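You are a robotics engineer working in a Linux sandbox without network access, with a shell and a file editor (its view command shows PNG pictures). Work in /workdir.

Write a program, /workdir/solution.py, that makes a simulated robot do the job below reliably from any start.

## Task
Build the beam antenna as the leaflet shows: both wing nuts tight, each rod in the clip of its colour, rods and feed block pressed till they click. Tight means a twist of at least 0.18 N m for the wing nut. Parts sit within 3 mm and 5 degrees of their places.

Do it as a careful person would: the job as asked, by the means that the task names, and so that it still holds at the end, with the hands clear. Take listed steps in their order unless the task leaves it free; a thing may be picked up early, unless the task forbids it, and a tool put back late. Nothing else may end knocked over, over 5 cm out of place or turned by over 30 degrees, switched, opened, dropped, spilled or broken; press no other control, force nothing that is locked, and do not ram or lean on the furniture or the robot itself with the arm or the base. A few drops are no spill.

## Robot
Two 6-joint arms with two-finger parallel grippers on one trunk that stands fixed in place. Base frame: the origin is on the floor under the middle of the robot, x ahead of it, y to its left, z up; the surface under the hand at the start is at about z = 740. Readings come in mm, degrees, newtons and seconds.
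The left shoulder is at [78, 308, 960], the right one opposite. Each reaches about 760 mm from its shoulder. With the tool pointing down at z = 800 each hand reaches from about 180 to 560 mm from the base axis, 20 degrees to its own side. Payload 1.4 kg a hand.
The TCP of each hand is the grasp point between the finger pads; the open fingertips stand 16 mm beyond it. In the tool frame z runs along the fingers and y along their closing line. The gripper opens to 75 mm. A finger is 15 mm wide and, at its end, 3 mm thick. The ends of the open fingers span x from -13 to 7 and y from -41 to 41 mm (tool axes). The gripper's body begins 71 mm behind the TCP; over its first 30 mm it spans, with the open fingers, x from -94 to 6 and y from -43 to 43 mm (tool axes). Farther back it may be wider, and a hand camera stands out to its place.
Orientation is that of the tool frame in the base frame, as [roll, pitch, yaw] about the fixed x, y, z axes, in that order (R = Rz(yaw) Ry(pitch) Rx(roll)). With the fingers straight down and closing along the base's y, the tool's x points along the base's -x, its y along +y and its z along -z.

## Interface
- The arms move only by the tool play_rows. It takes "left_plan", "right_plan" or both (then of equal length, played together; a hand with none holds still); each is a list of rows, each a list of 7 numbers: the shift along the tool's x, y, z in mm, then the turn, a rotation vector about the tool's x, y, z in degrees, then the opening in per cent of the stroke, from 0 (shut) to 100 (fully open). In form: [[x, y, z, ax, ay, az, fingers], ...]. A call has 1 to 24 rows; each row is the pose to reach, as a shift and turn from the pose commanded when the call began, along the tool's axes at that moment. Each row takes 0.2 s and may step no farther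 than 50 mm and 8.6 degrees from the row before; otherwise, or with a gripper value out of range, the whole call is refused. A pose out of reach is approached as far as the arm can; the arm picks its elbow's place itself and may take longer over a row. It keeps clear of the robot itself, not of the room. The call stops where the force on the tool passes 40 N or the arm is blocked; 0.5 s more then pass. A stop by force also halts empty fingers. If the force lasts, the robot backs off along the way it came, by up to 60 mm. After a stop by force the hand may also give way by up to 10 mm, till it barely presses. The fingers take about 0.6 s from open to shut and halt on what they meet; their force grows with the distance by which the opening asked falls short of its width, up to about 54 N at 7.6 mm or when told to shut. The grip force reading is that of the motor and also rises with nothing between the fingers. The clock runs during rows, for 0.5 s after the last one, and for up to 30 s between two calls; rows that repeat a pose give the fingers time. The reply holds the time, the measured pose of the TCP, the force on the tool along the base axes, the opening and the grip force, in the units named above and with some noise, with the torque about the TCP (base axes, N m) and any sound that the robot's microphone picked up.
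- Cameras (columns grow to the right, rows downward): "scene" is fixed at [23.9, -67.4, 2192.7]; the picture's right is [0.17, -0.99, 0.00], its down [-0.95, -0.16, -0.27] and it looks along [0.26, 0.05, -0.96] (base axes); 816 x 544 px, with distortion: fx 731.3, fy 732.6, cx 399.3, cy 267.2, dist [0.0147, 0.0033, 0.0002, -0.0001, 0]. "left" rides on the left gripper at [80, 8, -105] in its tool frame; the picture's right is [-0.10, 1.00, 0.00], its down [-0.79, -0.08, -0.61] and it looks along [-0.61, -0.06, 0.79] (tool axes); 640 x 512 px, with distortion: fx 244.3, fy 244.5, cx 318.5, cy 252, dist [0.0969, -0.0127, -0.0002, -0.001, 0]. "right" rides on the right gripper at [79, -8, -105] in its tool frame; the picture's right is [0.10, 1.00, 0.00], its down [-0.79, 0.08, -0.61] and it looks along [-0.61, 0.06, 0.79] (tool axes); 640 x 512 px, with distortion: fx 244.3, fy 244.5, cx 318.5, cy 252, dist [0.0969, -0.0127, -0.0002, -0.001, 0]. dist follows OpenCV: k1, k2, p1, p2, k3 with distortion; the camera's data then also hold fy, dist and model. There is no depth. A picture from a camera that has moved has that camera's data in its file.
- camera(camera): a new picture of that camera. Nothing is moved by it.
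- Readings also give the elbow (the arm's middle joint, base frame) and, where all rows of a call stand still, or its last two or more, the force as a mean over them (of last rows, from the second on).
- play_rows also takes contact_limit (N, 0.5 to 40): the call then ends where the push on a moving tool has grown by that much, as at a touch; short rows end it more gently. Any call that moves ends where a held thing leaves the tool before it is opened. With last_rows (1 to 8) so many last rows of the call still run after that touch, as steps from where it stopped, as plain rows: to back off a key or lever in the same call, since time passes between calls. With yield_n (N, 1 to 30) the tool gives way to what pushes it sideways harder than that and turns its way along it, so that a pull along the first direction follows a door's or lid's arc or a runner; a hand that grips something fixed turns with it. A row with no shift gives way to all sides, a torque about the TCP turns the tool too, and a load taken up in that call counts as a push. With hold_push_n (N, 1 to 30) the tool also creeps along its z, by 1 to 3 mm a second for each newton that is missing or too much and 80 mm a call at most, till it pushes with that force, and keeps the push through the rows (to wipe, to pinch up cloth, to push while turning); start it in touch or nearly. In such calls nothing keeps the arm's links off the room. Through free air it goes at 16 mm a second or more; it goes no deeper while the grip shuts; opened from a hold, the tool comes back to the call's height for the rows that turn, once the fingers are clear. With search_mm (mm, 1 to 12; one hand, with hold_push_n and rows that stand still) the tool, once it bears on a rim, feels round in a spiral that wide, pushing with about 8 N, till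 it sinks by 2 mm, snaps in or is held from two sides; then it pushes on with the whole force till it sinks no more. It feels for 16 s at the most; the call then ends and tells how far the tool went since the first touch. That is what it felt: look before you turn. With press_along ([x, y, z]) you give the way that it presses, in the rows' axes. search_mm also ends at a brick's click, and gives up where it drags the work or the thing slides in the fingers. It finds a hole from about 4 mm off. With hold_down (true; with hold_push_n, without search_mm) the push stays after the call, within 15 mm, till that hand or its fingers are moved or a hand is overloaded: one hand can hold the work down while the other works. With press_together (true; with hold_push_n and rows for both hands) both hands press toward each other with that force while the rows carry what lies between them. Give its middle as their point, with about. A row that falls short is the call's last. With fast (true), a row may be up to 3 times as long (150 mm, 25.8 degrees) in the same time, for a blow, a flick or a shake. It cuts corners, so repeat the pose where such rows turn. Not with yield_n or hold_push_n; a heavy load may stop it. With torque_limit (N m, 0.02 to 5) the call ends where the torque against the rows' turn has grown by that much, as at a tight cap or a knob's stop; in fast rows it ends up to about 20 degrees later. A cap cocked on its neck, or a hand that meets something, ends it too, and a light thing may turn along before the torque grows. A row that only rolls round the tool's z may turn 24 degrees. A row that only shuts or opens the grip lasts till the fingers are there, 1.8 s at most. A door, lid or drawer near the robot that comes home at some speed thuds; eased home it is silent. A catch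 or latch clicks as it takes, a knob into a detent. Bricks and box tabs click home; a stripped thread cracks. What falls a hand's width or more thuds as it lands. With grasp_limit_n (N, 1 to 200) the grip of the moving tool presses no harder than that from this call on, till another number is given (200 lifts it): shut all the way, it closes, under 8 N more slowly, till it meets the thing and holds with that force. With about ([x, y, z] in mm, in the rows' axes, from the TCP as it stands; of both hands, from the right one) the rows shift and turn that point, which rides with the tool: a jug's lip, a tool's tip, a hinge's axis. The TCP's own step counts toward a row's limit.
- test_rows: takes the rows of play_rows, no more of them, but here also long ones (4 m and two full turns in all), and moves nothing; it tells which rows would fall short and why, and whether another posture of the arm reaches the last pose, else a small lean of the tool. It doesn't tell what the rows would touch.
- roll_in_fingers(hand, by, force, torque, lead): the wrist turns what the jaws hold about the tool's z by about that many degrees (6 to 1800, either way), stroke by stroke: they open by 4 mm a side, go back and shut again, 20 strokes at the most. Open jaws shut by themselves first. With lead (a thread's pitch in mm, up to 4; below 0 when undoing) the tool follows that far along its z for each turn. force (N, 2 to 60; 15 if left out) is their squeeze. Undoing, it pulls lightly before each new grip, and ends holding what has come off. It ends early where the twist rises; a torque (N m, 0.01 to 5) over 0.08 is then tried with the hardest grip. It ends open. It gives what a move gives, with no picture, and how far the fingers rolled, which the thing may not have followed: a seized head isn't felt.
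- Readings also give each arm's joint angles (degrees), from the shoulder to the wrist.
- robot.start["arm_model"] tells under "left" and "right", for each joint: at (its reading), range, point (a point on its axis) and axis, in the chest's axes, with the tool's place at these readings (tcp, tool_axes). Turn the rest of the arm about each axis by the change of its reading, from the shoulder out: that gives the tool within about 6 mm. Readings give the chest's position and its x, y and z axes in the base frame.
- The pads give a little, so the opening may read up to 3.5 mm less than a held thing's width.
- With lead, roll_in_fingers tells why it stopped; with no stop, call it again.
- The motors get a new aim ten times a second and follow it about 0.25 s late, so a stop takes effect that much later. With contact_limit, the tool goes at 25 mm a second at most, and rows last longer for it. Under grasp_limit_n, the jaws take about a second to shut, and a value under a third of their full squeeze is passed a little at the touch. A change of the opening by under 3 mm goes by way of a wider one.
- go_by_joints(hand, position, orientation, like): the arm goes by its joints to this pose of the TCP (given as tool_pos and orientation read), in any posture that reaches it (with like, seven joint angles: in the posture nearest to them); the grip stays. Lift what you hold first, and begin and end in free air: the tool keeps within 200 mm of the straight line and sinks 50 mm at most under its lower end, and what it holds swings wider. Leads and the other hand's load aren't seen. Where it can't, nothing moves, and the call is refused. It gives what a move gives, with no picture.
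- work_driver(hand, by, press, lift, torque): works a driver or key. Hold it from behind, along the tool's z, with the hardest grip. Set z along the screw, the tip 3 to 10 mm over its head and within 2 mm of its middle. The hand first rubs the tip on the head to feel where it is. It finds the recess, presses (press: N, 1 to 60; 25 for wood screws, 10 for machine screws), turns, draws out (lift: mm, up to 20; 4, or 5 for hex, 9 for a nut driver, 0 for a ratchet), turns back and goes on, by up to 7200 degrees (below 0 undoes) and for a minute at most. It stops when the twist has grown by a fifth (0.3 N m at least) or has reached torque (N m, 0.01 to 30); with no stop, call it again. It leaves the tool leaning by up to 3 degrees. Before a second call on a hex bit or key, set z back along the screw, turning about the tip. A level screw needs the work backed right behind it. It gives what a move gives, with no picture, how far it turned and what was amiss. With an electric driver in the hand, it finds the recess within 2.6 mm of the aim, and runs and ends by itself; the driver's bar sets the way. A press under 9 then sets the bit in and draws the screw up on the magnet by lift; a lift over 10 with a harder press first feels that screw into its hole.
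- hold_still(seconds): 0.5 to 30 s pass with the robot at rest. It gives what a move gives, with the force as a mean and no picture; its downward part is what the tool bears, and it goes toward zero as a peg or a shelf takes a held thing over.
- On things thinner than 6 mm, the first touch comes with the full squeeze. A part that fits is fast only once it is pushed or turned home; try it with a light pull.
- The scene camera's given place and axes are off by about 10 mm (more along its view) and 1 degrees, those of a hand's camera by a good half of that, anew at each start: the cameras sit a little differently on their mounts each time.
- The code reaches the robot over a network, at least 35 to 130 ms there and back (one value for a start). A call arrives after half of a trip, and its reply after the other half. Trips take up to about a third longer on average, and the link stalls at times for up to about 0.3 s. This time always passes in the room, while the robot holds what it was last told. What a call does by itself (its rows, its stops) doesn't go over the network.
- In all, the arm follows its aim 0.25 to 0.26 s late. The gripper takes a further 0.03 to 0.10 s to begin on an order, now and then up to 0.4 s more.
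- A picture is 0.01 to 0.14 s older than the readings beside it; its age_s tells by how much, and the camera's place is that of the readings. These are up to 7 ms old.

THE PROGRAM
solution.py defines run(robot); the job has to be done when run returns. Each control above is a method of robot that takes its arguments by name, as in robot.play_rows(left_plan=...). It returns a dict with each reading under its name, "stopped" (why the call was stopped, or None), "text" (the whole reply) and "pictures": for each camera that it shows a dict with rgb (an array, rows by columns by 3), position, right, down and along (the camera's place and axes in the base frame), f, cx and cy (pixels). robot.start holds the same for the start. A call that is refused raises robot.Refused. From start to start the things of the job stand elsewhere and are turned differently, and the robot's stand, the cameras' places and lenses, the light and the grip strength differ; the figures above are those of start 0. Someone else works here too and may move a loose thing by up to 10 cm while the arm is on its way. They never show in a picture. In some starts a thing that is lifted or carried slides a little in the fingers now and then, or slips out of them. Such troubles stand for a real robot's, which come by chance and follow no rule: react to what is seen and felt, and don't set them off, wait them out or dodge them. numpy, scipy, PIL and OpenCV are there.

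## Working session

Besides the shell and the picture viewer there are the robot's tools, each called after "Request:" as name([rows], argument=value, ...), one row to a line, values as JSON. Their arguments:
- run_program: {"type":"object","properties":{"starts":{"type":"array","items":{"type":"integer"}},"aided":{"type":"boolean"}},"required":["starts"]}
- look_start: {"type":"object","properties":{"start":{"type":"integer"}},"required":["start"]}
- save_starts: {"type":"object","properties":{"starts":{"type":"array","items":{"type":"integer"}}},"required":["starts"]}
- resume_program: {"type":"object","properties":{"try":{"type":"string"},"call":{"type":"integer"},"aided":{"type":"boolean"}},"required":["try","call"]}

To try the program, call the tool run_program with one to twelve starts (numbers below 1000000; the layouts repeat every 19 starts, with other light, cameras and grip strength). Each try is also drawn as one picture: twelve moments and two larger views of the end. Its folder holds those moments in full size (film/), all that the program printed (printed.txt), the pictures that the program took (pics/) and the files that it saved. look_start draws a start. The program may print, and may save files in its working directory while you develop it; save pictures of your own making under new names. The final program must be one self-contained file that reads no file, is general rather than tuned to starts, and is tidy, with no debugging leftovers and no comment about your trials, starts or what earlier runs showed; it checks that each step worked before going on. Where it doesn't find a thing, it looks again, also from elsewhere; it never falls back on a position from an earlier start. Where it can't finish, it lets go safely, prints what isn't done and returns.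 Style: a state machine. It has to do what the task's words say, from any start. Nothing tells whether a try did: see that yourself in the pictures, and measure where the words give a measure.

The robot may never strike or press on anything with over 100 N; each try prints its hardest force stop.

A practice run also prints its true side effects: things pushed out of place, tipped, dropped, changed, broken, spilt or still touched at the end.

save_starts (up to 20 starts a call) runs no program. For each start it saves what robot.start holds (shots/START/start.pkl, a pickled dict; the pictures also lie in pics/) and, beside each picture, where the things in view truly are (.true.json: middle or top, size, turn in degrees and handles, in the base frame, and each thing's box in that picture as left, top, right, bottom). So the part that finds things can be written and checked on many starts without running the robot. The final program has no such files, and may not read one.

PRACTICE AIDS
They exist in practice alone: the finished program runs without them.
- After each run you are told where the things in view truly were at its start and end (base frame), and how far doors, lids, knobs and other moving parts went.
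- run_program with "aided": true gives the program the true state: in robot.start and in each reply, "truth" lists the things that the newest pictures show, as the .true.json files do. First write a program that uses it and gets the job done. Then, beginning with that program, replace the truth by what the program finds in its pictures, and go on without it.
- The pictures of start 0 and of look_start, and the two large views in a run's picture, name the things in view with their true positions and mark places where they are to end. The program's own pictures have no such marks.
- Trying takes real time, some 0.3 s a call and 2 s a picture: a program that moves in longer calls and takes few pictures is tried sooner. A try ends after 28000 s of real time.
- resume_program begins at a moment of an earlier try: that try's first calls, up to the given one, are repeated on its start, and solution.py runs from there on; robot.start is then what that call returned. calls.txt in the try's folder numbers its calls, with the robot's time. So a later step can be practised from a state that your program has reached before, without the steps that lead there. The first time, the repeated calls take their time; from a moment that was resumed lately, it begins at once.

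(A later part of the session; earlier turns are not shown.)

```bash
cd /workdir; sed -n 305,330p src/i_job.py; cat src/h_route.py
```

```text
        self.use(arm)
        planned, back = bench.loose[name], shift(0, 0, -BACK_OFF)
        arm.approach(planned @ plan.before @ back, plan.opening)
        if not self.follow(name, arm.look()):
            self.shunned[name].append(plan)
            return self.lose(name, planned[:3, 3])
        self.origin, goal = bench.loose[name], bench.loose[name] @ plan.before
        off = difference(goal, planned @ plan.before)
        if norm(off[:3]) > 4 or norm(off[3:]) > 8:
            return State.CHOOSE
        arm.slide(goal @ shift(0, 0, -12), 0.3, rest=0)
        arm.settle(goal @ shift(0, 0, -12), 1.5, 1, height=3)
        arm.slide(goal, 0.2, rest=0)
        off = arm.settle(goal, 1.0, 3, (0, 0, 12), 1.2)
        note("at grasp", off, arm.force)
        if norm(off[:3]) < 4:
            arm.grip(0, 4)
            if self.measure_grip(arm.look(learn=False)):
                del bench.loose[name]
                arm.rise()
                return State.CARRY
        self.shunned[name].append(plan)
        arm.let_go(plan.opening)
        arm.back_off()
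        return State.CHOOSE if self.follow(name, arm.look(), (2, 2, 0.5, 3, 3, 6)) else self.lose(name, planned[:3, 3])



# ---------------------------------------------------------------------------- grips and routes

ORDER = ["bracket", "nut 1", "nut 2", "black", "white", "feed", "brown", "red", "orange", "yellow", "green", "blue"]
NUT_SEAT, SOCKET_FLOOR = 791.0, 24.6
GRIP_ANGLES = wrap(np.arange(0, 360, 10))
SPARE_OPENING, LEAN_COST = 12.0, 0.35


def seats(name):
    """The poses in the boom's frame in which a part is in its place; for a nut, set on its stud."""
    if kind_of(name) == "nut":
        return np.array([shift(0, STUDS[int(name[-1]) - 1], STUD_TOP) @ turn(yaw * Z) for yaw in range(0, 360, 15)])
    y, z = {"bracket": (np.mean(STUDS), 0), "feed": (CLIPS["white"], SOCKET_FLOOR)}.get(name) or (CLIPS[name], 0)
    return np.array([shift(0, y, BOOM_TOP + z) @ turn(yaw * Z) for yaw in (90, -90)])


@dataclasses.dataclass
class Grip:
    """A way to hold a part, which may be turned about the closing line."""
    closing: np.ndarray
    point: tuple
    in_tool: tuple
    width: float
    floor: float
    angles: list
    risk: float = 0.0
    mounting_risk: float = 0.0
    lean: int = 0

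    def pose(self, degrees, side=1):
        """The tool's pose in the part's frame, with the fingertips kept above the floor height."""
        along = turn(degrees * self.closing)[:3, :3] @ -Z
        T = frame(cross(side * self.closing, along), along, self.point) @ shift(-np.array(self.in_tool, float))
        lowest = carry(T, np.vstack(finger_rings(self.width, 1)[:2]))[:, 2].min()
        return T @ shift(0, 0, -max(0, self.floor - lowest) / -along[2]) if abs(degrees) <= 55 else T


ANY, UPRIGHT, UP_OR_DOWN = [(0, 180)], [(0, 50)], [(0, 50), (130, 180)]
GRIPS = {
    "rod": [Grip(X, (0, 0, 15.8), (0, 0, 10), 20, 9.5, UP_OR_DOWN),
            Grip(Y, (0, 0, 15.8), (11, 0, 11), 28, 4, ANY, 0.3, 0.9, 1),
            Grip(Y, (0, 0, 15.8), (1, 0, 20.3), 28, 0, ANY, 0.6, 0.9, 1),
            Grip(Y, (0, 0, 15.8), (-10, 0, 16), 28, 0, ANY, 0.6, 0.9, 1)],
    "feed": [Grip(X, (0, 0, 15), (0, 0, 11), 20, 8.5, ANY, 0, 0, 1),
             Grip(Y, (0, 0, 15), (0, 0, 12), 30, 8.5, ANY, 0.05, 0.05, 1)],
    "nut": [Grip(X, (0, 0, 15), (0, 0, 12), 31.6, 9, ANY, 0, 0, 2),
            Grip(Y, (0, 0, 6), (0.5, 0, 13), 12, 2.2, UP_OR_DOWN, 0.3, 0.3)],
    "bracket": [Grip(X, (0, 0, 9), (0, 0, 12), 18.5, 5.2, UPRIGHT),
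                Grip(Y, (0, 0, 6), (0, 0, 11), 35.8, 1.7, ANY, 0.2, 0.2, 2)]}

# Holds that only serve to fetch a part: the axes that the closing line may have, the point held, the width there,
# the range of that point's z in the tool frame, how far askew the fingers may close, and the risk.
FETCHES = {
    "rod": [(X, (0, 0, 15.8), 20, (9, 16), 18, 0), (Y, (0, 0, 15.8), 28, (12, 20), 12, 0.5),
            *((X + Z, (0, y, 15.8), 6, (9, 13), 18, abs(y) / 120) for y in (-52, -30, 30, 52))],
    "feed": [(X, (0, 0, 15), 20, (8, 16), 25, 0), (Y, (0, 0, 15), 30, (8, 16), 22, 0)],
    "nut": [(X, (0, 0, 15), 31.6, (10, 15), 22, 0), (Y, (0, 0, 6), 12, (11, 15), 42, 0),
            *((Y, (x, 0, 15), 2.6, (9, 14), 42, 0.4) for x in (-13, 13))],
    "bracket": [(X, (0, 0, 9), 18.5, (11, 14), 18, 0), (Y, (0, 0, 6), 35.8, (9, 14), 20, 0.1)]}


@dataclasses.dataclass
class Pick:
    """How to pick a part up: the tool's pose in the part's frame before the fingers close, and after."""
    cost: float
    arm: Arm = None
    before: np.ndarray = None
    after: np.ndarray = None
    width: float = 0.0
    opening: float = 0.0


def tilts(tools):
    return np.degrees(np.arccos(np.clip(-tools[..., 2, 2], -1, 1)))


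def posture_costs(arm, tools):
    """A cost for rows of tool poses that grows as they lean over and as the joints near their limits."""
    body = hand_balls(40)[hand_balls(40)[:, 3] > 10]
    usable = tilts(tools) < 58
    usable[usable] = (tools[usable][:, 2, :3] @ body[:, :3].T + tools[usable][:, 2, 3:] - body[:, 3]).min(1) > TABLE
    costs = np.full(len(tools), np.inf, np.float32)
    costs[usable] = arm.strain(tools[usable]) + (tilts(tools[usable]) / 70) ** 2
    return costs


def tightness(tools, opening, obstacles, rises):
    """A cost for tool poses, and the ways to and from them, that grows as the hand comes near other things."""
    balls = hand_balls(round(opening))
    tips, rest = balls[balls[:, 2] > 0], balls[balls[:, 2] <= 0]
    gaps = np.minimum(obstacles.clearance(tools, tips) + 2, obstacles.clearance(tools, rest))
    for moved in (tools @ shift(0, 0, -14), tools @ shift(0, 0, -BACK_OFF), *(shift(0, 0, z) @ tools for z in rises)):
        if (free := gaps > 0).any():
            gaps[free] = np.minimum(gaps[free], obstacles.clearance(moved[free], balls))
    return np.where(gaps > 0, 0.15 * np.maximum(0, 6 - gaps) + 1.2 * np.maximum(0, 2 - gaps), np.inf)


def span(shape, grasps):
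    """For rows of tool poses in a part's frame: the opening at which the fingers just pass the part."""
    points = (thinned(shape.cloud, 2.5) - grasps[:, None, :3, 3]) @ grasps[:, :3, :3]
    back = np.interp(points[..., 2], *np.array(FINGER)[::-1, [0, 2]].T)
    between = (points[..., 2] < 17.5) & (points[..., 0] < 7.5) & (points[..., 0] > back - 1.5)
    return 2 * (abs(points[..., 1]) * between).max(1)


class Grasps:
    """All grasps of one kind of part, and what each costs at each place where the part may be put down."""

    def __init__(self, kind, arms):
        self.kind, self.arms = kind, arms
        rows = list(itertools.product(GRIPS[kind], (1, -1), GRIP_ANGLES))
        self.grips, self.angles = [grip for grip, _, _ in rows], np.array([a for _, _, a in rows])
        self.poses = np.array([grip.pose(a, side) for grip, side, a in rows])
        self.widths = np.array([grip.width for grip in self.grips])
        self.mounting_risks = np.array([grip.mounting_risk for grip in self.grips])
        longest = Obstacles([SHAPES["black" if kind == "rod" else kind].cloud])
        self.risks = np.array([
            grip.risk if any(low <= abs(a) <= high for low, high in grip.angles)
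            and longest.clearance(T, hand_balls(round(grip.width + 6)), False)[0] > -0.5 else np.inf
            for (grip, _, a), T in zip(rows, self.poses)], np.float32)
        self.places = self.table = None

    def reach(self, poses):
        """For each arm, pose of the part and grasp: the cost of the posture and of the grip."""
        usable = np.isfinite(self.risks)
        costs = np.full((len(self.arms), len(poses), len(self.poses)), np.inf, np.float32)
        tools = (poses[:, None] @ self.poses[usable]).reshape(-1, 4, 4)
        for cost, arm in zip(costs, self.arms):
            cost[:, usable] = posture_costs(arm, tools).reshape(len(poses), -1)
        return costs + self.risks

    def staging(self):
        """Places on the bare mat where the part may be put down, and the costs of all grasps there."""
        if self.table is None:
            rests = [laid(self.kind, rest @ shift(-CORES[self.kind])) for rest in RESTS[self.kind][:2]]
            draws = np.random.default_rng(0).uniform((-178, -310, 0), (125, 310, 360), (7000, 3))
            places = np.array([shift(x, y, 0) @ turn(yaw * Z) @ rests[k % 3 == 0 and self.kind != "bracket"]
                               for k, (x, y, yaw) in enumerate(draws)])
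            fixture = Obstacles([FIXTURE.cloud])
            self.places = places[fixture.clearance(places, coarse_balls(model(self.kind)), False) > 4][:2200]
            self.table = np.concatenate([self.reach(some) for some in np.array_split(self.places, 22)], axis=1)
        return self.places, self.table

    def crowding(self, pose, wanted, obstacles, rises):
        """A cost for each wanted grasp of the part at this pose that grows as the hand comes near other things."""
        costs = np.full(len(self.poses), np.inf, np.float32)
        for width in np.unique(self.widths[wanted]):
            some = wanted & (self.widths == width)
            costs[some] = tightness(pose @ self.poses[some], width + SPARE_OPENING, obstacles, rises)
        return costs

    def gripping(self, pose, obstacles):
        """For each arm and grasp, the cost of picking the part up where it lies."""
        costs = self.reach(pose[None])[:, 0]
        return costs + self.crowding(pose, np.isfinite(costs).any(0), obstacles, (RISE,))

    def leaned(self, costs):
        """The costs of putting the part down, given that it may be let go leaning a little."""
        families = costs.reshape(*costs.shape[:-1], -1, len(GRIP_ANGLES))
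        limits = np.array([grip.lean for grip in self.grips[::len(GRIP_ANGLES)]])[:, None]
        least = families
        for step in (-2, -1, 1, 2):
            extra = np.where(abs(step) <= limits, LEAN_COST * abs(step), np.inf).astype(np.float32)
            least = np.minimum(least, np.roll(families, step, -1) + extra)
        return least.reshape(costs.shape)

    def like(self, grasp):
        """Which of the grasps hold the part nearly as this one does."""
        point = shift(carry(grasp, (0, 0, 12)))
        off = differences(np.linalg.inv(self.poses) @ point, (inverse(grasp) @ point)[None])
        return (np.linalg.norm(off[:, :3], axis=1) < 7) & (np.linalg.norm(off[:, 3:], axis=1) < 11)

    def fetch(self, pose, obstacles, seed=0):
        """The best of many holds that may be askew, for a part that no proper grasp can get at."""
        random, best, count = np.random.default_rng(seed), Pick(np.inf), 2500
        for arm, (axes, point, width, depths, limit, risk) in itertools.product(self.arms, FETCHES[self.kind]):
            angles = np.c_[random.normal(heading(pose[:3, 3] - arm.base), 35, count), random.uniform(-57, 10, count),
                           random.uniform(-160, 160, count)]
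            before = np.tile(np.eye(4), (count, 1, 1))
            before[:, :3, :3] = pose[:3, :3].T @ Rotation.from_euler("ZYZ", angles, True).as_matrix() @ DOWN[:3, :3]
            depth = random.uniform(*depths, count)
            before[:, :3, 3] = point - before[:, :3, 2] * depth[:, None]
            line = before[:, :3, 1]
            skew = np.degrees(np.arccos((line * unit(line * axes)).sum(1).clip(-1, 1)))
            costs = np.where(skew < limit, risk + (skew / limit) ** 2 + 0.6 * (depth - depths[0]) / np.ptp(depths), np.inf)
            costs[skew < limit] += posture_costs(arm, pose @ before[skew < limit])
            some = [k for k in np.argsort(costs)[:220] if costs[k] < best.cost]
            if not some:
                continue
            before, line, costs, skew = before[some], line[some], costs[some], skew[some]
            after = np.array([turn(a * unit(cross(y, unit(y * axes))), np.array(point)) @ T
                              for a, y, T in zip(skew, line, before)])
            costs[span(model(self.kind), after) > width + 1.5] = np.inf
            openings = 4 * np.ceil((np.maximum(span(model(self.kind), before), width) + 7) / 4)
            for opening in np.unique(openings[np.isfinite(costs)]):
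                alike = (openings == opening) & np.isfinite(costs)
                costs[alike] += tightness(pose @ before[alike], opening, obstacles, (RISE,))
            if costs[k := costs.argmin()] < best.cost:
                best = Pick(costs[k], arm, before[k], after[k], width, openings[k])
        return best


def coarse_balls(shape):
    points = thinned(shape.cloud, 14)
    return np.c_[points, np.full(len(points), 5.0)]


def covered(name, pose, obstacles):
    """Whether something is in the way of lifting this part straight up."""
    gaps = obstacles.clearance([shift(0, 0, z) @ pose for z in (0, 9, 18, RISE)], part_balls(name, np.eye(4)), False)
    return gaps[1:].min() < min(gaps[0] - 1.5, 1)


def upcoming(bench, names):
    """The shapes and poses that these parts will have on the boom."""
    return [(shape_of(name), bench.boom @ seats(name)[0]) for name in names]


class Route:
    """The cheapest way to get one part to its place, if need be by putting it down and gripping it anew.

    If other parts are to be mounted before it, the route begins by putting it down where it stays within reach.
    """

    HOP = 1.0

    def __init__(self, grasps, bench, name, coming=(), away_from=None):
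        self.grasps, self.bench, self.name, self.early, self.away_from = grasps, bench, name, bool(coming), away_from
        self.now = bench.obstacles(name)
        self.later = bench.obstacles(name, upcoming(bench, coming)) if coming else self.now
        self.seats = bench.boom @ seats(name)
        costs = self.turnable(grasps.reach(self.seats))
        for k, seat in enumerate(self.seats):
            wanted = np.isfinite(costs[:, k]).any(0) & (abs(grasps.angles) <= 50)
            costs[:, k] += grasps.crowding(seat, wanted, self.later, (14, RISE))
        self.finish = (costs.min(1) + grasps.mounting_risks).astype(np.float32)
        self.places = None

    def turnable(self, costs):
        """The costs at each seat, along the second axis, allowing for the first turn that a nut is given."""
        return np.maximum.reduce([np.roll(costs, k, 1) for k in range(5 if kind_of(self.name) == "nut" else 1)])

    def stage(self):
        """Finds the free places for putting the part down."""
        if self.places is None:
            places, table = self.grasps.staging()
            balls = coarse_balls(shape_of(self.name))
            gaps = np.min([self.later.clearance(shift(0, 0, z) @ places, balls, False) for z in (0, 16, 32)], axis=0)
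            costs = 0.015 * (Obstacles.FAR - gaps)
            neighbours = [(pose, 90, 0.5) for name, pose in self.bench.loose.items() if name != self.name]
            for pose, radius, cost in neighbours + [(self.away_from, 220, 3)] * (self.away_from is not None):
                costs += cost * np.maximum(0, 1 - np.linalg.norm(places[:, :2, 3] - pose[:2, 3], axis=1) / radius)
            free = (gaps > 4) & np.isfinite(table).any((0, 2))
            self.places, self.checked = places[free], np.zeros(free.sum(), bool)
            self.table, self.rents = table[:, free], costs[free].astype(np.float32)
            self.putting = self.grasps.leaned(self.table)
            self.appraise()

    def appraise(self):
        """Works out what remains to be done from each place, and from each arm and grasp by way of a put-down."""
        holding = self.finish
        for _ in range(3):
            self.lying = (self.table + holding[:, None]).min((0, 2), initial=np.inf) + self.rents + self.HOP
            self.onward = (self.putting + self.lying[:, None]).min(1, initial=np.inf)
            holding = np.minimum(self.finish, self.onward)

    def holds_good(self, place):
        """Whether the crowding at all places on the way on from this one was known; if not, it now is at one more."""
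        for _ in range(3):
            if not self.checked[place]:
                wanted = np.isfinite(self.table[:, place]).any(0)
                self.table[:, place] += self.grasps.crowding(self.places[place], wanted, self.later, (RISE,))
                self.putting[:, place], self.checked[place] = self.grasps.leaned(self.table[:, place]), True
                self.appraise()
                return False
            costs = self.table[:, place] + np.minimum(self.finish, self.onward)
            arm, grasp = np.unravel_index(costs.argmin(), costs.shape)
            if self.finish[arm, grasp] <= self.onward[arm, grasp]:
                break
            place = (self.putting[arm, :, grasp] + self.lying).argmin()
        return True

    def pick(self, shunned=()):
        """The start of the best route from where the part lies. Shunned picks have failed before."""
        pose, grasps = self.bench.loose[self.name], self.grasps
        if covered(self.name, pose, self.now):
            return Pick(np.inf)
        start = grasps.gripping(pose, self.now)
        for failed in shunned:
            start[grasps.arms.index(failed.arm)] += 0.7 * grasps.like(failed.before)
        costs = start + (np.inf if self.early or self.away_from is not None else self.finish)
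        if np.isfinite(start).any() and costs.min() > start.min() + self.HOP + 0.3:
            self.stage()
            for _ in range(150 if len(self.places) else 0):
                round_about = start + self.onward
                arm, grasp = np.unravel_index(round_about.argmin(), start.shape)
                if round_about.min() >= costs.min():
                    break
                if self.holds_good((self.putting[arm, :, grasp] + self.lying).argmin()):
                    costs = np.minimum(costs, round_about)
                    break
        arm, k = np.unravel_index(costs.argmin(), costs.shape)
        best = Pick(float(costs.min()), grasps.arms[arm], grasps.poses[k], grasps.poses[k], grasps.widths[k],
                    grasps.widths[k] + SPARE_OPENING)
        if start[arm, k] > 1.6 or best.cost > 6:
            fetch = grasps.fetch(pose, self.now, len(shunned))
            fetch.cost += self.HOP + 1.2
            best = min(best, fetch, key=lambda pick: pick.cost)
        return best

    def destination(self, arm, held, impatience):
        """Where to take the part that this arm holds, and whether that is its seat. None if there is nowhere."""
        grasp, opening = inverse(held), max(arm.opening + 1, 4) + SPARE_OPENING - 2
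        like, best = self.grasps.like(grasp), (np.inf, None, False)
        if like.any() and not self.early and self.away_from is None:
            costs = self.turnable(posture_costs(arm, self.seats @ grasp)[None])[0]
            costs[costs < 9] += tightness(self.seats[costs < 9] @ grasp, opening, self.now, (14, RISE))
            risk = (self.grasps.risks + self.grasps.mounting_risks)[like].min()
            best = costs.min() + risk - impatience, self.seats[costs.argmin()], True
        if best[0] > self.HOP + 0.3:
            self.stage()
            limit = max([0, *(grip.lean for grip in itertools.compress(self.grasps.grips, like))])
            ways = [(step, turn(half * Z) @ turn(10 * step * grasp[:3, 1], CORES[self.grasps.kind]))
                    for step in range(-limit, limit + 1) for half in (0, 180)]
            costs = np.array([posture_costs(arm, self.places @ way @ grasp) + LEAN_COST * abs(step) for step, way in ways])
            for _ in range(300 if len(self.places) else 0):
                way, place = np.unravel_index((costs + self.lying).argmin(), costs.shape)
                if (cost := costs[way, place] + self.lying[place]) >= best[0]:
                    break
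                pose = laid(self.grasps.kind, self.places[place] @ ways[way][1])
                cost += tightness((pose @ grasp)[None], opening, self.now, (RISE,))[0]
                if cost >= best[0] or self.holds_good(place):
                    costs[way, place], best = np.inf, min(best, (cost, pose, False), key=lambda option: option[0])
        note("destination", best[0], best[2], None if best[1] is None else best[1][:3, 3])
        return best[1:] if np.isfinite(best[0]) else None
```

```bash
cd /workdir; cat src/a_geometry.py src/e_chain.py; cat dev/drive.py dev/load.py
```

```text
"""Builds the beam antenna of the leaflet with a two-armed robot.

Lengths are in mm and angles in degrees; a pose is a 4 x 4 matrix in the base frame.
"""
import collections
import copy
import dataclasses
import enum
import functools
import itertools

import cv2
import numpy as np
from scipy.spatial import ConvexHull, cKDTree
from scipy.spatial.transform import Rotation

cv2.setNumThreads(1)

# ---------------------------------------------------------------------------- poses

X, Y, Z = np.eye(3)
DOWN = np.diag([-1.0, 1, -1, 1])


def unit(v):
    return v / np.maximum(np.linalg.norm(v, axis=-1, keepdims=True), 1e-9)


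def norm(v):
    return float(np.linalg.norm(v))


def cross(a, b):
    return a[..., [1, 2, 0]] * b[..., [2, 0, 1]] - a[..., [2, 0, 1]] * b[..., [1, 2, 0]]


def turn(vector, about=None):
    """The turn by a rotation vector, about the origin or a point."""
    T = np.eye(4)
    T[:3, :3] = cv2.Rodrigues(np.radians(np.array(vector, float)))[0]
    if about is not None:
        T[:3, 3] = about - T[:3, :3] @ about
    return T


def shift(*v):
    T = np.eye(4)
    T[:3, 3] = v if len(v) == 3 else v[0]
    return T


def frame(x, z, origin=(0, 0, 0)):
    """The pose with this z axis and an x axis as near to x as it can be."""
    z = unit(np.array(z, float))
    y = unit(cross(z, np.array(x, float)))
    T = shift(origin)
    T[:3, :3] = np.column_stack([cross(y, z), y, z])
    return T


def inverse(T):
    out = np.eye(4)
    out[:3, :3] = T[:3, :3].T
    out[:3, 3] = -T[:3, :3].T @ T[:3, 3]
    return out


def carry(T, points):
    return np.asarray(points, float) @ T[:3, :3].T + T[:3, 3]


def rotvec(T):
    return np.degrees(Rotation.from_matrix(T[:3, :3]).as_rotvec())


def angle(a, b):
    return float(np.degrees(np.arccos(np.clip(unit(a) @ unit(b), -1, 1))))


def heading(v):
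    return float(np.degrees(np.arctan2(v[1], v[0])))


def difference(A, B):
    """The shift and the turn (base axes) that take pose B to pose A."""
    return np.r_[A[:3, 3] - B[:3, 3], rotvec(A @ inverse(B))]


def nudge(T, step):
    """Pose T shifted and turned about its own origin: the reverse of difference."""
    return shift(step[:3]) @ turn(step[3:], T[:3, 3]) @ T


def blend(A, B, share):
    return nudge(A, share * difference(B, A))


def ease(share):
    share = np.clip(share, 0, 1)
    return share * share * (3 - 2 * share)


# ---------------------------------------------------------------------------- arm geometry


def wrap(degrees):
    return (degrees + 180) % 360 - 180


class Chain:
    """The joints of one arm as its readings describe them, in the robot's base frame."""

    def __init__(self, model, chest):
        used = [i for i, (low, high) in enumerate(model["range"]) if high > low]
        self.used, self.at, self.limits = used, np.array(model["at"])[used], np.array(model["range"])[used]
        self.points, self.axes = np.array(model["point"])[used] + chest, unit(np.array(model["axis"])[used])
        self.home = frame(model["tool_axes"][0], model["tool_axes"][2], np.array(model["tcp"]) + chest)
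        self.wrist = self.points[5] + self.axes[5] * ((self.points[4] - self.points[5]) @ self.axes[5])

    def forward(self, joints):
        """For rows of joint angles: the tool's poses, and each joint's axis and a point on it."""
        turns = np.radians(np.atleast_2d(joints) - self.at)
        T = np.tile(np.eye(4), (len(turns), 1, 1))
        axes, points = [], []
        for axis, point, t in zip(self.axes, self.points, turns.T):
            axes.append(T[:, :3, :3] @ axis)
            points.append(T[:, :3, :3] @ point + T[:, :3, 3])
            K = cross(np.eye(3), axis)
            step = np.tile(np.eye(4), (len(turns), 1, 1))
            step[:, :3, :3] += np.sin(t)[:, None, None] * K + (1 - np.cos(t))[:, None, None] * (K @ K)
            step[:, :3, 3] = point - step[:, :3, :3] @ point
            T = T @ step
        return T @ self.home, np.stack(axes, 1), np.stack(points, 1)

    def solve(self, poses):
        """The elbow-up joint angles for rows of poses. Out of reach, the elbow's angle falls below its range."""
        def flat(v, radial):
            return (v * radial).sum(-1) + 1j * v[..., 2]

        normal, base = self.axes[1], self.points[0]
        ahead = cross(normal, Z)
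        shoulder, elbow, hinge, wrist = (flat(p - base, ahead) for p in (*self.points[1:4], self.wrist))
        upper, fore, link, along = elbow - shoulder, hinge - elbow, wrist - hinge, self.home[:3, 2]
        goal = poses[:, :3, :3] @ carry(inverse(self.home), self.wrist) + poses[:, :3, 3] - base
        radial = unit(goal * [1, 1, 0])
        pitch = np.exp(1j * np.angle(flat(poses[:, :3, 2], radial) / flat(along, ahead)))
        span = flat(goal, radial) - link * pitch - shoulder
        cosine = (abs(span) ** 2 - abs(upper) ** 2 - abs(fore) ** 2) / (2 * abs(upper * fore))
        bend = np.angle(fore / upper) + np.arccos(cosine.clip(-1, 1))
        lift = -np.angle(span / (upper + fore * np.exp(-1j * bend)))
        swing = np.angle((radial[:, 0] + 1j * radial[:, 1]) / (ahead[0] + 1j * ahead[1])) * self.axes[0, 2]
        lean = np.arcsin((poses[:, :3, 2] * cross(Z, radial)).sum(1).clip(-1, 1)) - np.arcsin(along @ normal)
        pin = flat(self.axes[4], ahead) * pitch
        pin = np.einsum("nij,ni->nj", poses[:, :3, :3], pin.real[:, None] * radial + pin.imag[:, None] * Z)
        roll = np.radians(heading(self.axes[4] @ self.home[:3, :3])) - np.arctan2(pin[:, 1], pin[:, 0])
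        joints = wrap(self.at + np.degrees(np.column_stack([
            swing, lift, bend, -np.angle(pitch) - lift - bend, lean * np.sign(cross(self.axes[4], along) @ normal),
            roll * np.sign(self.axes[5] @ along)])))
        joints[:, 2] -= 200 * np.maximum(cosine - 1, 0)
        return joints

    def room(self, joints):
        """How many degrees each posture has left to its nearest limit or to a stretched elbow."""
        low, high = self.limits.T
        return np.minimum(joints - np.maximum(low, [-180, -180, 30, -180, 15, -180]),
                          np.minimum(high, [180, 180, 180, 180, 165, 180]) - joints).min(-1)

    def weights(self, joints):
        """Roughly the torque that gravity puts on each joint, in N m."""
        tool, axes, points = self.forward(joints)
        hand = tool[:, :3, :3] @ [-44, 0, -120] + tool[:, :3, 3]
        torque = np.zeros((len(tool), 6))
        for weight, place, count in ((7.8, points[:, 2], 2), (8.8, points[:, 3], 3), (8.8, hand, 6)):
            torque[:, :count] += (axes * cross(place[:, None] - points, -weight * Z)).sum(2)[:, :count] / 1000
        return torque


def differences(A, B):
    turns = Rotation.from_matrix(A[:, :3, :3] @ B[:, :3, :3].transpose(0, 2, 1)).as_rotvec()
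    return np.c_[A[:, :3, 3] - B[:, :3, 3], np.degrees(turns)]


class Calibration:
    """Where a hand and its camera truly are on the bench, learnt from the pictures.

    The unknowns, six each: the arm's stand; each joint's offset, sag, backlash and scale; the camera's mount.
    """

    DOUBT = np.r_[25, 25, 12, 1.2, 1.2, 2.5, [2] * 6, 0.1, 0.3, 0.3, 0.7, 0.7, 0.7, [0.06] * 6, [1] * 6,
                  5, 4, 6, 0.6, 0.6, 0.6]
    USUAL = np.r_[[0] * 18, -0.17, -0.03, -0.03, -0.03, -0.06, -0.03, [0] * 12]
    GRAIN = np.diag([0.15, 0.15, 0.15, 0.04, 0.04, 0.04]) ** 2

    def __init__(self, chain, stand, mount):
        self.chain, self.given_stand, self.given_mount = chain, stand @ shift(chain.points[0]), mount
        self.values, self.covariance = self.USUAL.copy(), np.diag(self.DOUBT ** 2)
        self.sights, self.glances = [], []

    @property
    def stand(self):
        return nudge(self.given_stand, self.values[:6]) @ shift(-self.chain.points[0])

    @property
    def mount(self):
        return nudge(self.given_mount, self.values[30:])

    @property
    def usual_errors(self):
        return self.errors(np.array([0, 60, 80, 40, 90, 0.0]), 0)[0]

    def terms(self, joints, slack):
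        joints = np.atleast_2d(joints)
        return np.stack([np.ones_like(joints), self.chain.weights(joints), np.clip(slack / 0.2, -1, 1) + 0 * joints,
                         (joints - [0, 40, 90, 40, 90, 0]) / 100], 1)

    def errors(self, joints, slack):
        return (self.terms(joints, slack) * self.values[6:30].reshape(4, 6)).sum(1)

    def tools(self, joints, slack=0.0):
        return self.stand @ self.chain.forward(joints + self.errors(joints, slack))[0]

    def joints(self, poses, slack=0.0):
        """The readings at which the tool truly has these poses."""
        true = self.chain.solve(inverse(self.stand) @ poses)
        return true - self.errors(true - self.errors(true, slack), slack)

    def cameras(self, joints, slack):
        """The camera's poses, and how they change with the unknowns."""
        stand, terms = self.stand, self.terms(joints, slack)
        tool, axes, points = self.chain.forward(joints + (terms * self.values[6:30].reshape(4, 6)).sum(1))
        tool, axes, points = stand @ tool, axes @ stand[:3, :3].T, carry(stand, points)
        camera = tool @ self.mount
        eye = camera[:, None, :3, 3]
        J = np.zeros((len(camera), 36, 6))
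        J[:, :6] = np.eye(6)
        J[:, 3:6, :3] = np.radians(cross(np.eye(3), eye - points[:, :1]))
        turns = np.concatenate([np.radians(cross(axes, eye - points)), axes], 2)
        J[:, 6:30] = (terms[..., None] * turns[:, None]).reshape(-1, 24, 6)
        J[:, 30:33, :3] = J[:, 33:, 3:] = tool[:, :3, :3].transpose(0, 2, 1)
        return camera, J.transpose(0, 2, 1)

    def expect(self, joints, slack):
        camera, J = self.cameras(joints, slack)
        return camera[0], J[0] @ self.covariance @ J[0].T + 6 * self.GRAIN

    def trust(self, information):
        return information @ np.linalg.inv(2 * np.eye(6) + self.GRAIN @ information)

    def add_sight(self, joints, slack, camera, information):
        """A picture of the board put the camera at this pose on the bench."""
        self.sights.append((joints, slack, camera, self.trust(information)))
        self.update()

    def add_glance(self, mount, information):
        """A picture of the fingers put the camera at this pose in the tool frame."""
        self.glances.append((mount, self.trust(information) / (1 + len(self.glances) / 4)))
        self.update()

    def update(self):
        for _ in range(3):
            H = np.diag(1 / self.DOUBT ** 2)
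            pull = H @ (self.USUAL - self.values)
            rows = [(difference(mount, self.mount), np.eye(36)[30:], W) for mount, W in self.glances]
            if self.sights:
                joints, slack, seen, trust = (np.array(part) for part in zip(*self.sights))
                camera, J = self.cameras(joints, slack)
                rows += zip(differences(seen, camera), J, trust)
            for off, J, W in rows:
                misfit = off @ np.linalg.solve(np.eye(6) + W @ J @ self.covariance @ J.T, W) @ off
                W = W / (1 + misfit / 25)
                H, pull = H + J.T @ W @ J, pull + J.T @ W @ off
            covariance = np.linalg.inv(H)
            self.values = self.values + covariance @ pull
        self.covariance = covariance
"""runs the real state machine with logs and checkpoints"""
from exp import *
import resource
def install(R,stop=None):
    def log(*a):
        if a[0]=='STATE':
            st,b=a[1:]; R.log('==',st.name,b.name if st.name not in('CHOOSE','SEEK') else '',f'cpu {time.process_time():.0f}')
            if st.name in('CHOOSE','TIGHTEN','INSERT','START_NUT','SEEK','CARRY'): save(R,b,st)
            if R.truth and st.name in('CHOOSE','TIGHTEN','INSERT','SEEK') and b.name: R.log('   truth',*truth_of(R,b.name))
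            if stop and stop(b,st): raise StopIteration
            return
        if a[0]=='look':
            v=a[-1]; a=a[:-1]; b=R.builder; keep(v,dict(n=R.n,name=b.name,load=b.arm.load,loose=dict(b.bench.loose),boom=b.bench.boom,mounted=dict(b.bench.mounted),opening=b.arm.opening))
        if a[0] in('TROUBLE','LOST'): R.events.append(f"{R.n}:{a[0][0]} {str(a[1])[:50]}")
        R.log('  ',*a)
    LOG[0]=log; R.events=[]
def truth_of(R,name):
    k={'bracket':'bracket','feed':'feed'}.get(name,name.split()[0]); b=R.origin
    return [((np.array(t['centre'])-b).tolist(),t['yaw'],t['tilt']) for t in R.truth if k in t['name']]
def save(R,b,st):
    tabs={k:(g.places,g.table) for k,g in b.grasps.items()}; r=b.route; views=b.views; d=None
    for g in b.grasps.values(): g.places=g.table=None
    for a in b.arms: a.robot=None; a.reply={k:v for k,v in a.reply.items() if k not in('pictures','truth')}
    b.robot=None; b.views=[]; b.route=r and (r.name,r.early,r.away_from)
    os.makedirs('cp',exist_ok=True); pickle.dump((b,st),open(f'cp/{R.n}.pkl','wb'))
    for k,g in b.grasps.items(): g.places,g.table=tabs[k]
    for a in b.arms: a.robot=R
    b.robot=R; b.route=r; b.views=views
def load_cp(path,R=None):
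    b,st=pickle.load(open(path,'rb')); b.robot=R
    for a in b.arms: a.robot=R
    if b.route and b.route[0] in b.todo:
        n,early,away=b.route; b.route=Route(b.grasps[kind_of(n)],b.bench,n,b.todo[:b.todo.index(n)] if early else (),away)
    else: b.route=None
    return b,st
def driver(resume=None,stop=None):
    def run(robot):
        R=Rec(robot); install(R,stop); s=int(os.getcwd().split('start')[-1]); st=State.LOCATE
        from truth import layout
        R.origin=layout(s)[1]; R.events=[]
        try:
            if resume: b,st=load_cp(f'/workdir/runs/{resume[0]}/cp/{resume[1]}.pkl',R); R.n=resume[1]
            else: b=Builder(R)
            R.builder=b; b.run(st)
        except StopIteration: print('stopped')
        except Exception: R.log(traceback.format_exc()); print(traceback.format_exc()[-400:])
        R.save(); print('cpu',round(time.process_time()),'MB',resource.getrusage(0).ru_maxrss//1024,*R.events[:6],sep=' ')
    return run
import os
os.environ.setdefault('OPENBLAS_NUM_THREADS','1')
import glob as _g, pickle, json, time, sys
LOG=[None]
def note(*a):
    if LOG[0]: LOG[0](*[round(float(x),2) if isinstance(x,(float,np.floating)) else x for x in a])
for _f in sorted(_g.glob('/workdir/src/*.py')): exec(compile(open(_f).read(),_f,'exec'))
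np.set_printoptions(precision=2,suppress=True,linewidth=170)
from mont import mont
def draw(view,items,scale=2,crop=None,others=(),gain=1.0):
    im=cv2.cvtColor(view.rgb,cv2.COLOR_RGB2BGR)
    if gain!=1: im=(255*(im/255.)**(1/gain)).astype(np.uint8)
    x0,y0,x1,y1=crop or (0,0,im.shape[1],im.shape[0])
    im=cv2.warpAffine(im,np.array([[scale,0,-x0*scale+(scale-1)/2],[0,scale,-y0*scale+(scale-1)/2]],float),(int((x1-x0)*scale),int((y1-y0)*scale)),flags=cv2.INTER_CUBIC)
    for k,(s,T) in enumerate(items):
        i=view.visible(s,T,[o for o in list(items)+list(others) if o[1] is not T])
        P=carry(T,s.outline(carry(inverse(T),view.pose[:3,3]))[0][i])
        for u,v in (view.pixels(P)-[x0,y0]+.5)*scale-.5:
            cv2.circle(im,(int(u*8),int(v*8)),7,[(255,0,255),(0,255,0),(0,255,255),(0,0,255),(255,255,0)][k%5],-1,cv2.LINE_AA,3)
    return im
def around(view,p,r=50):
    u,v=view.pixels(np.array([p],float))[0]; return (int(u)-r,int(v)-r,int(u)+r,int(v)+r)
def logviews(run):
    log=pickle.load(open(f'/workdir/runs/{run}/log.pkl','rb')); out=[]; last=None
    for n,r in log:
        if n=='pic':
            for c,p in r['pictures'].items():
                v=View(p); v.hand=c; v.reading=last; v.given=v.pose.copy(); out.append(v)
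        elif 'left_tool_pos' in r: last=r
    return out
```

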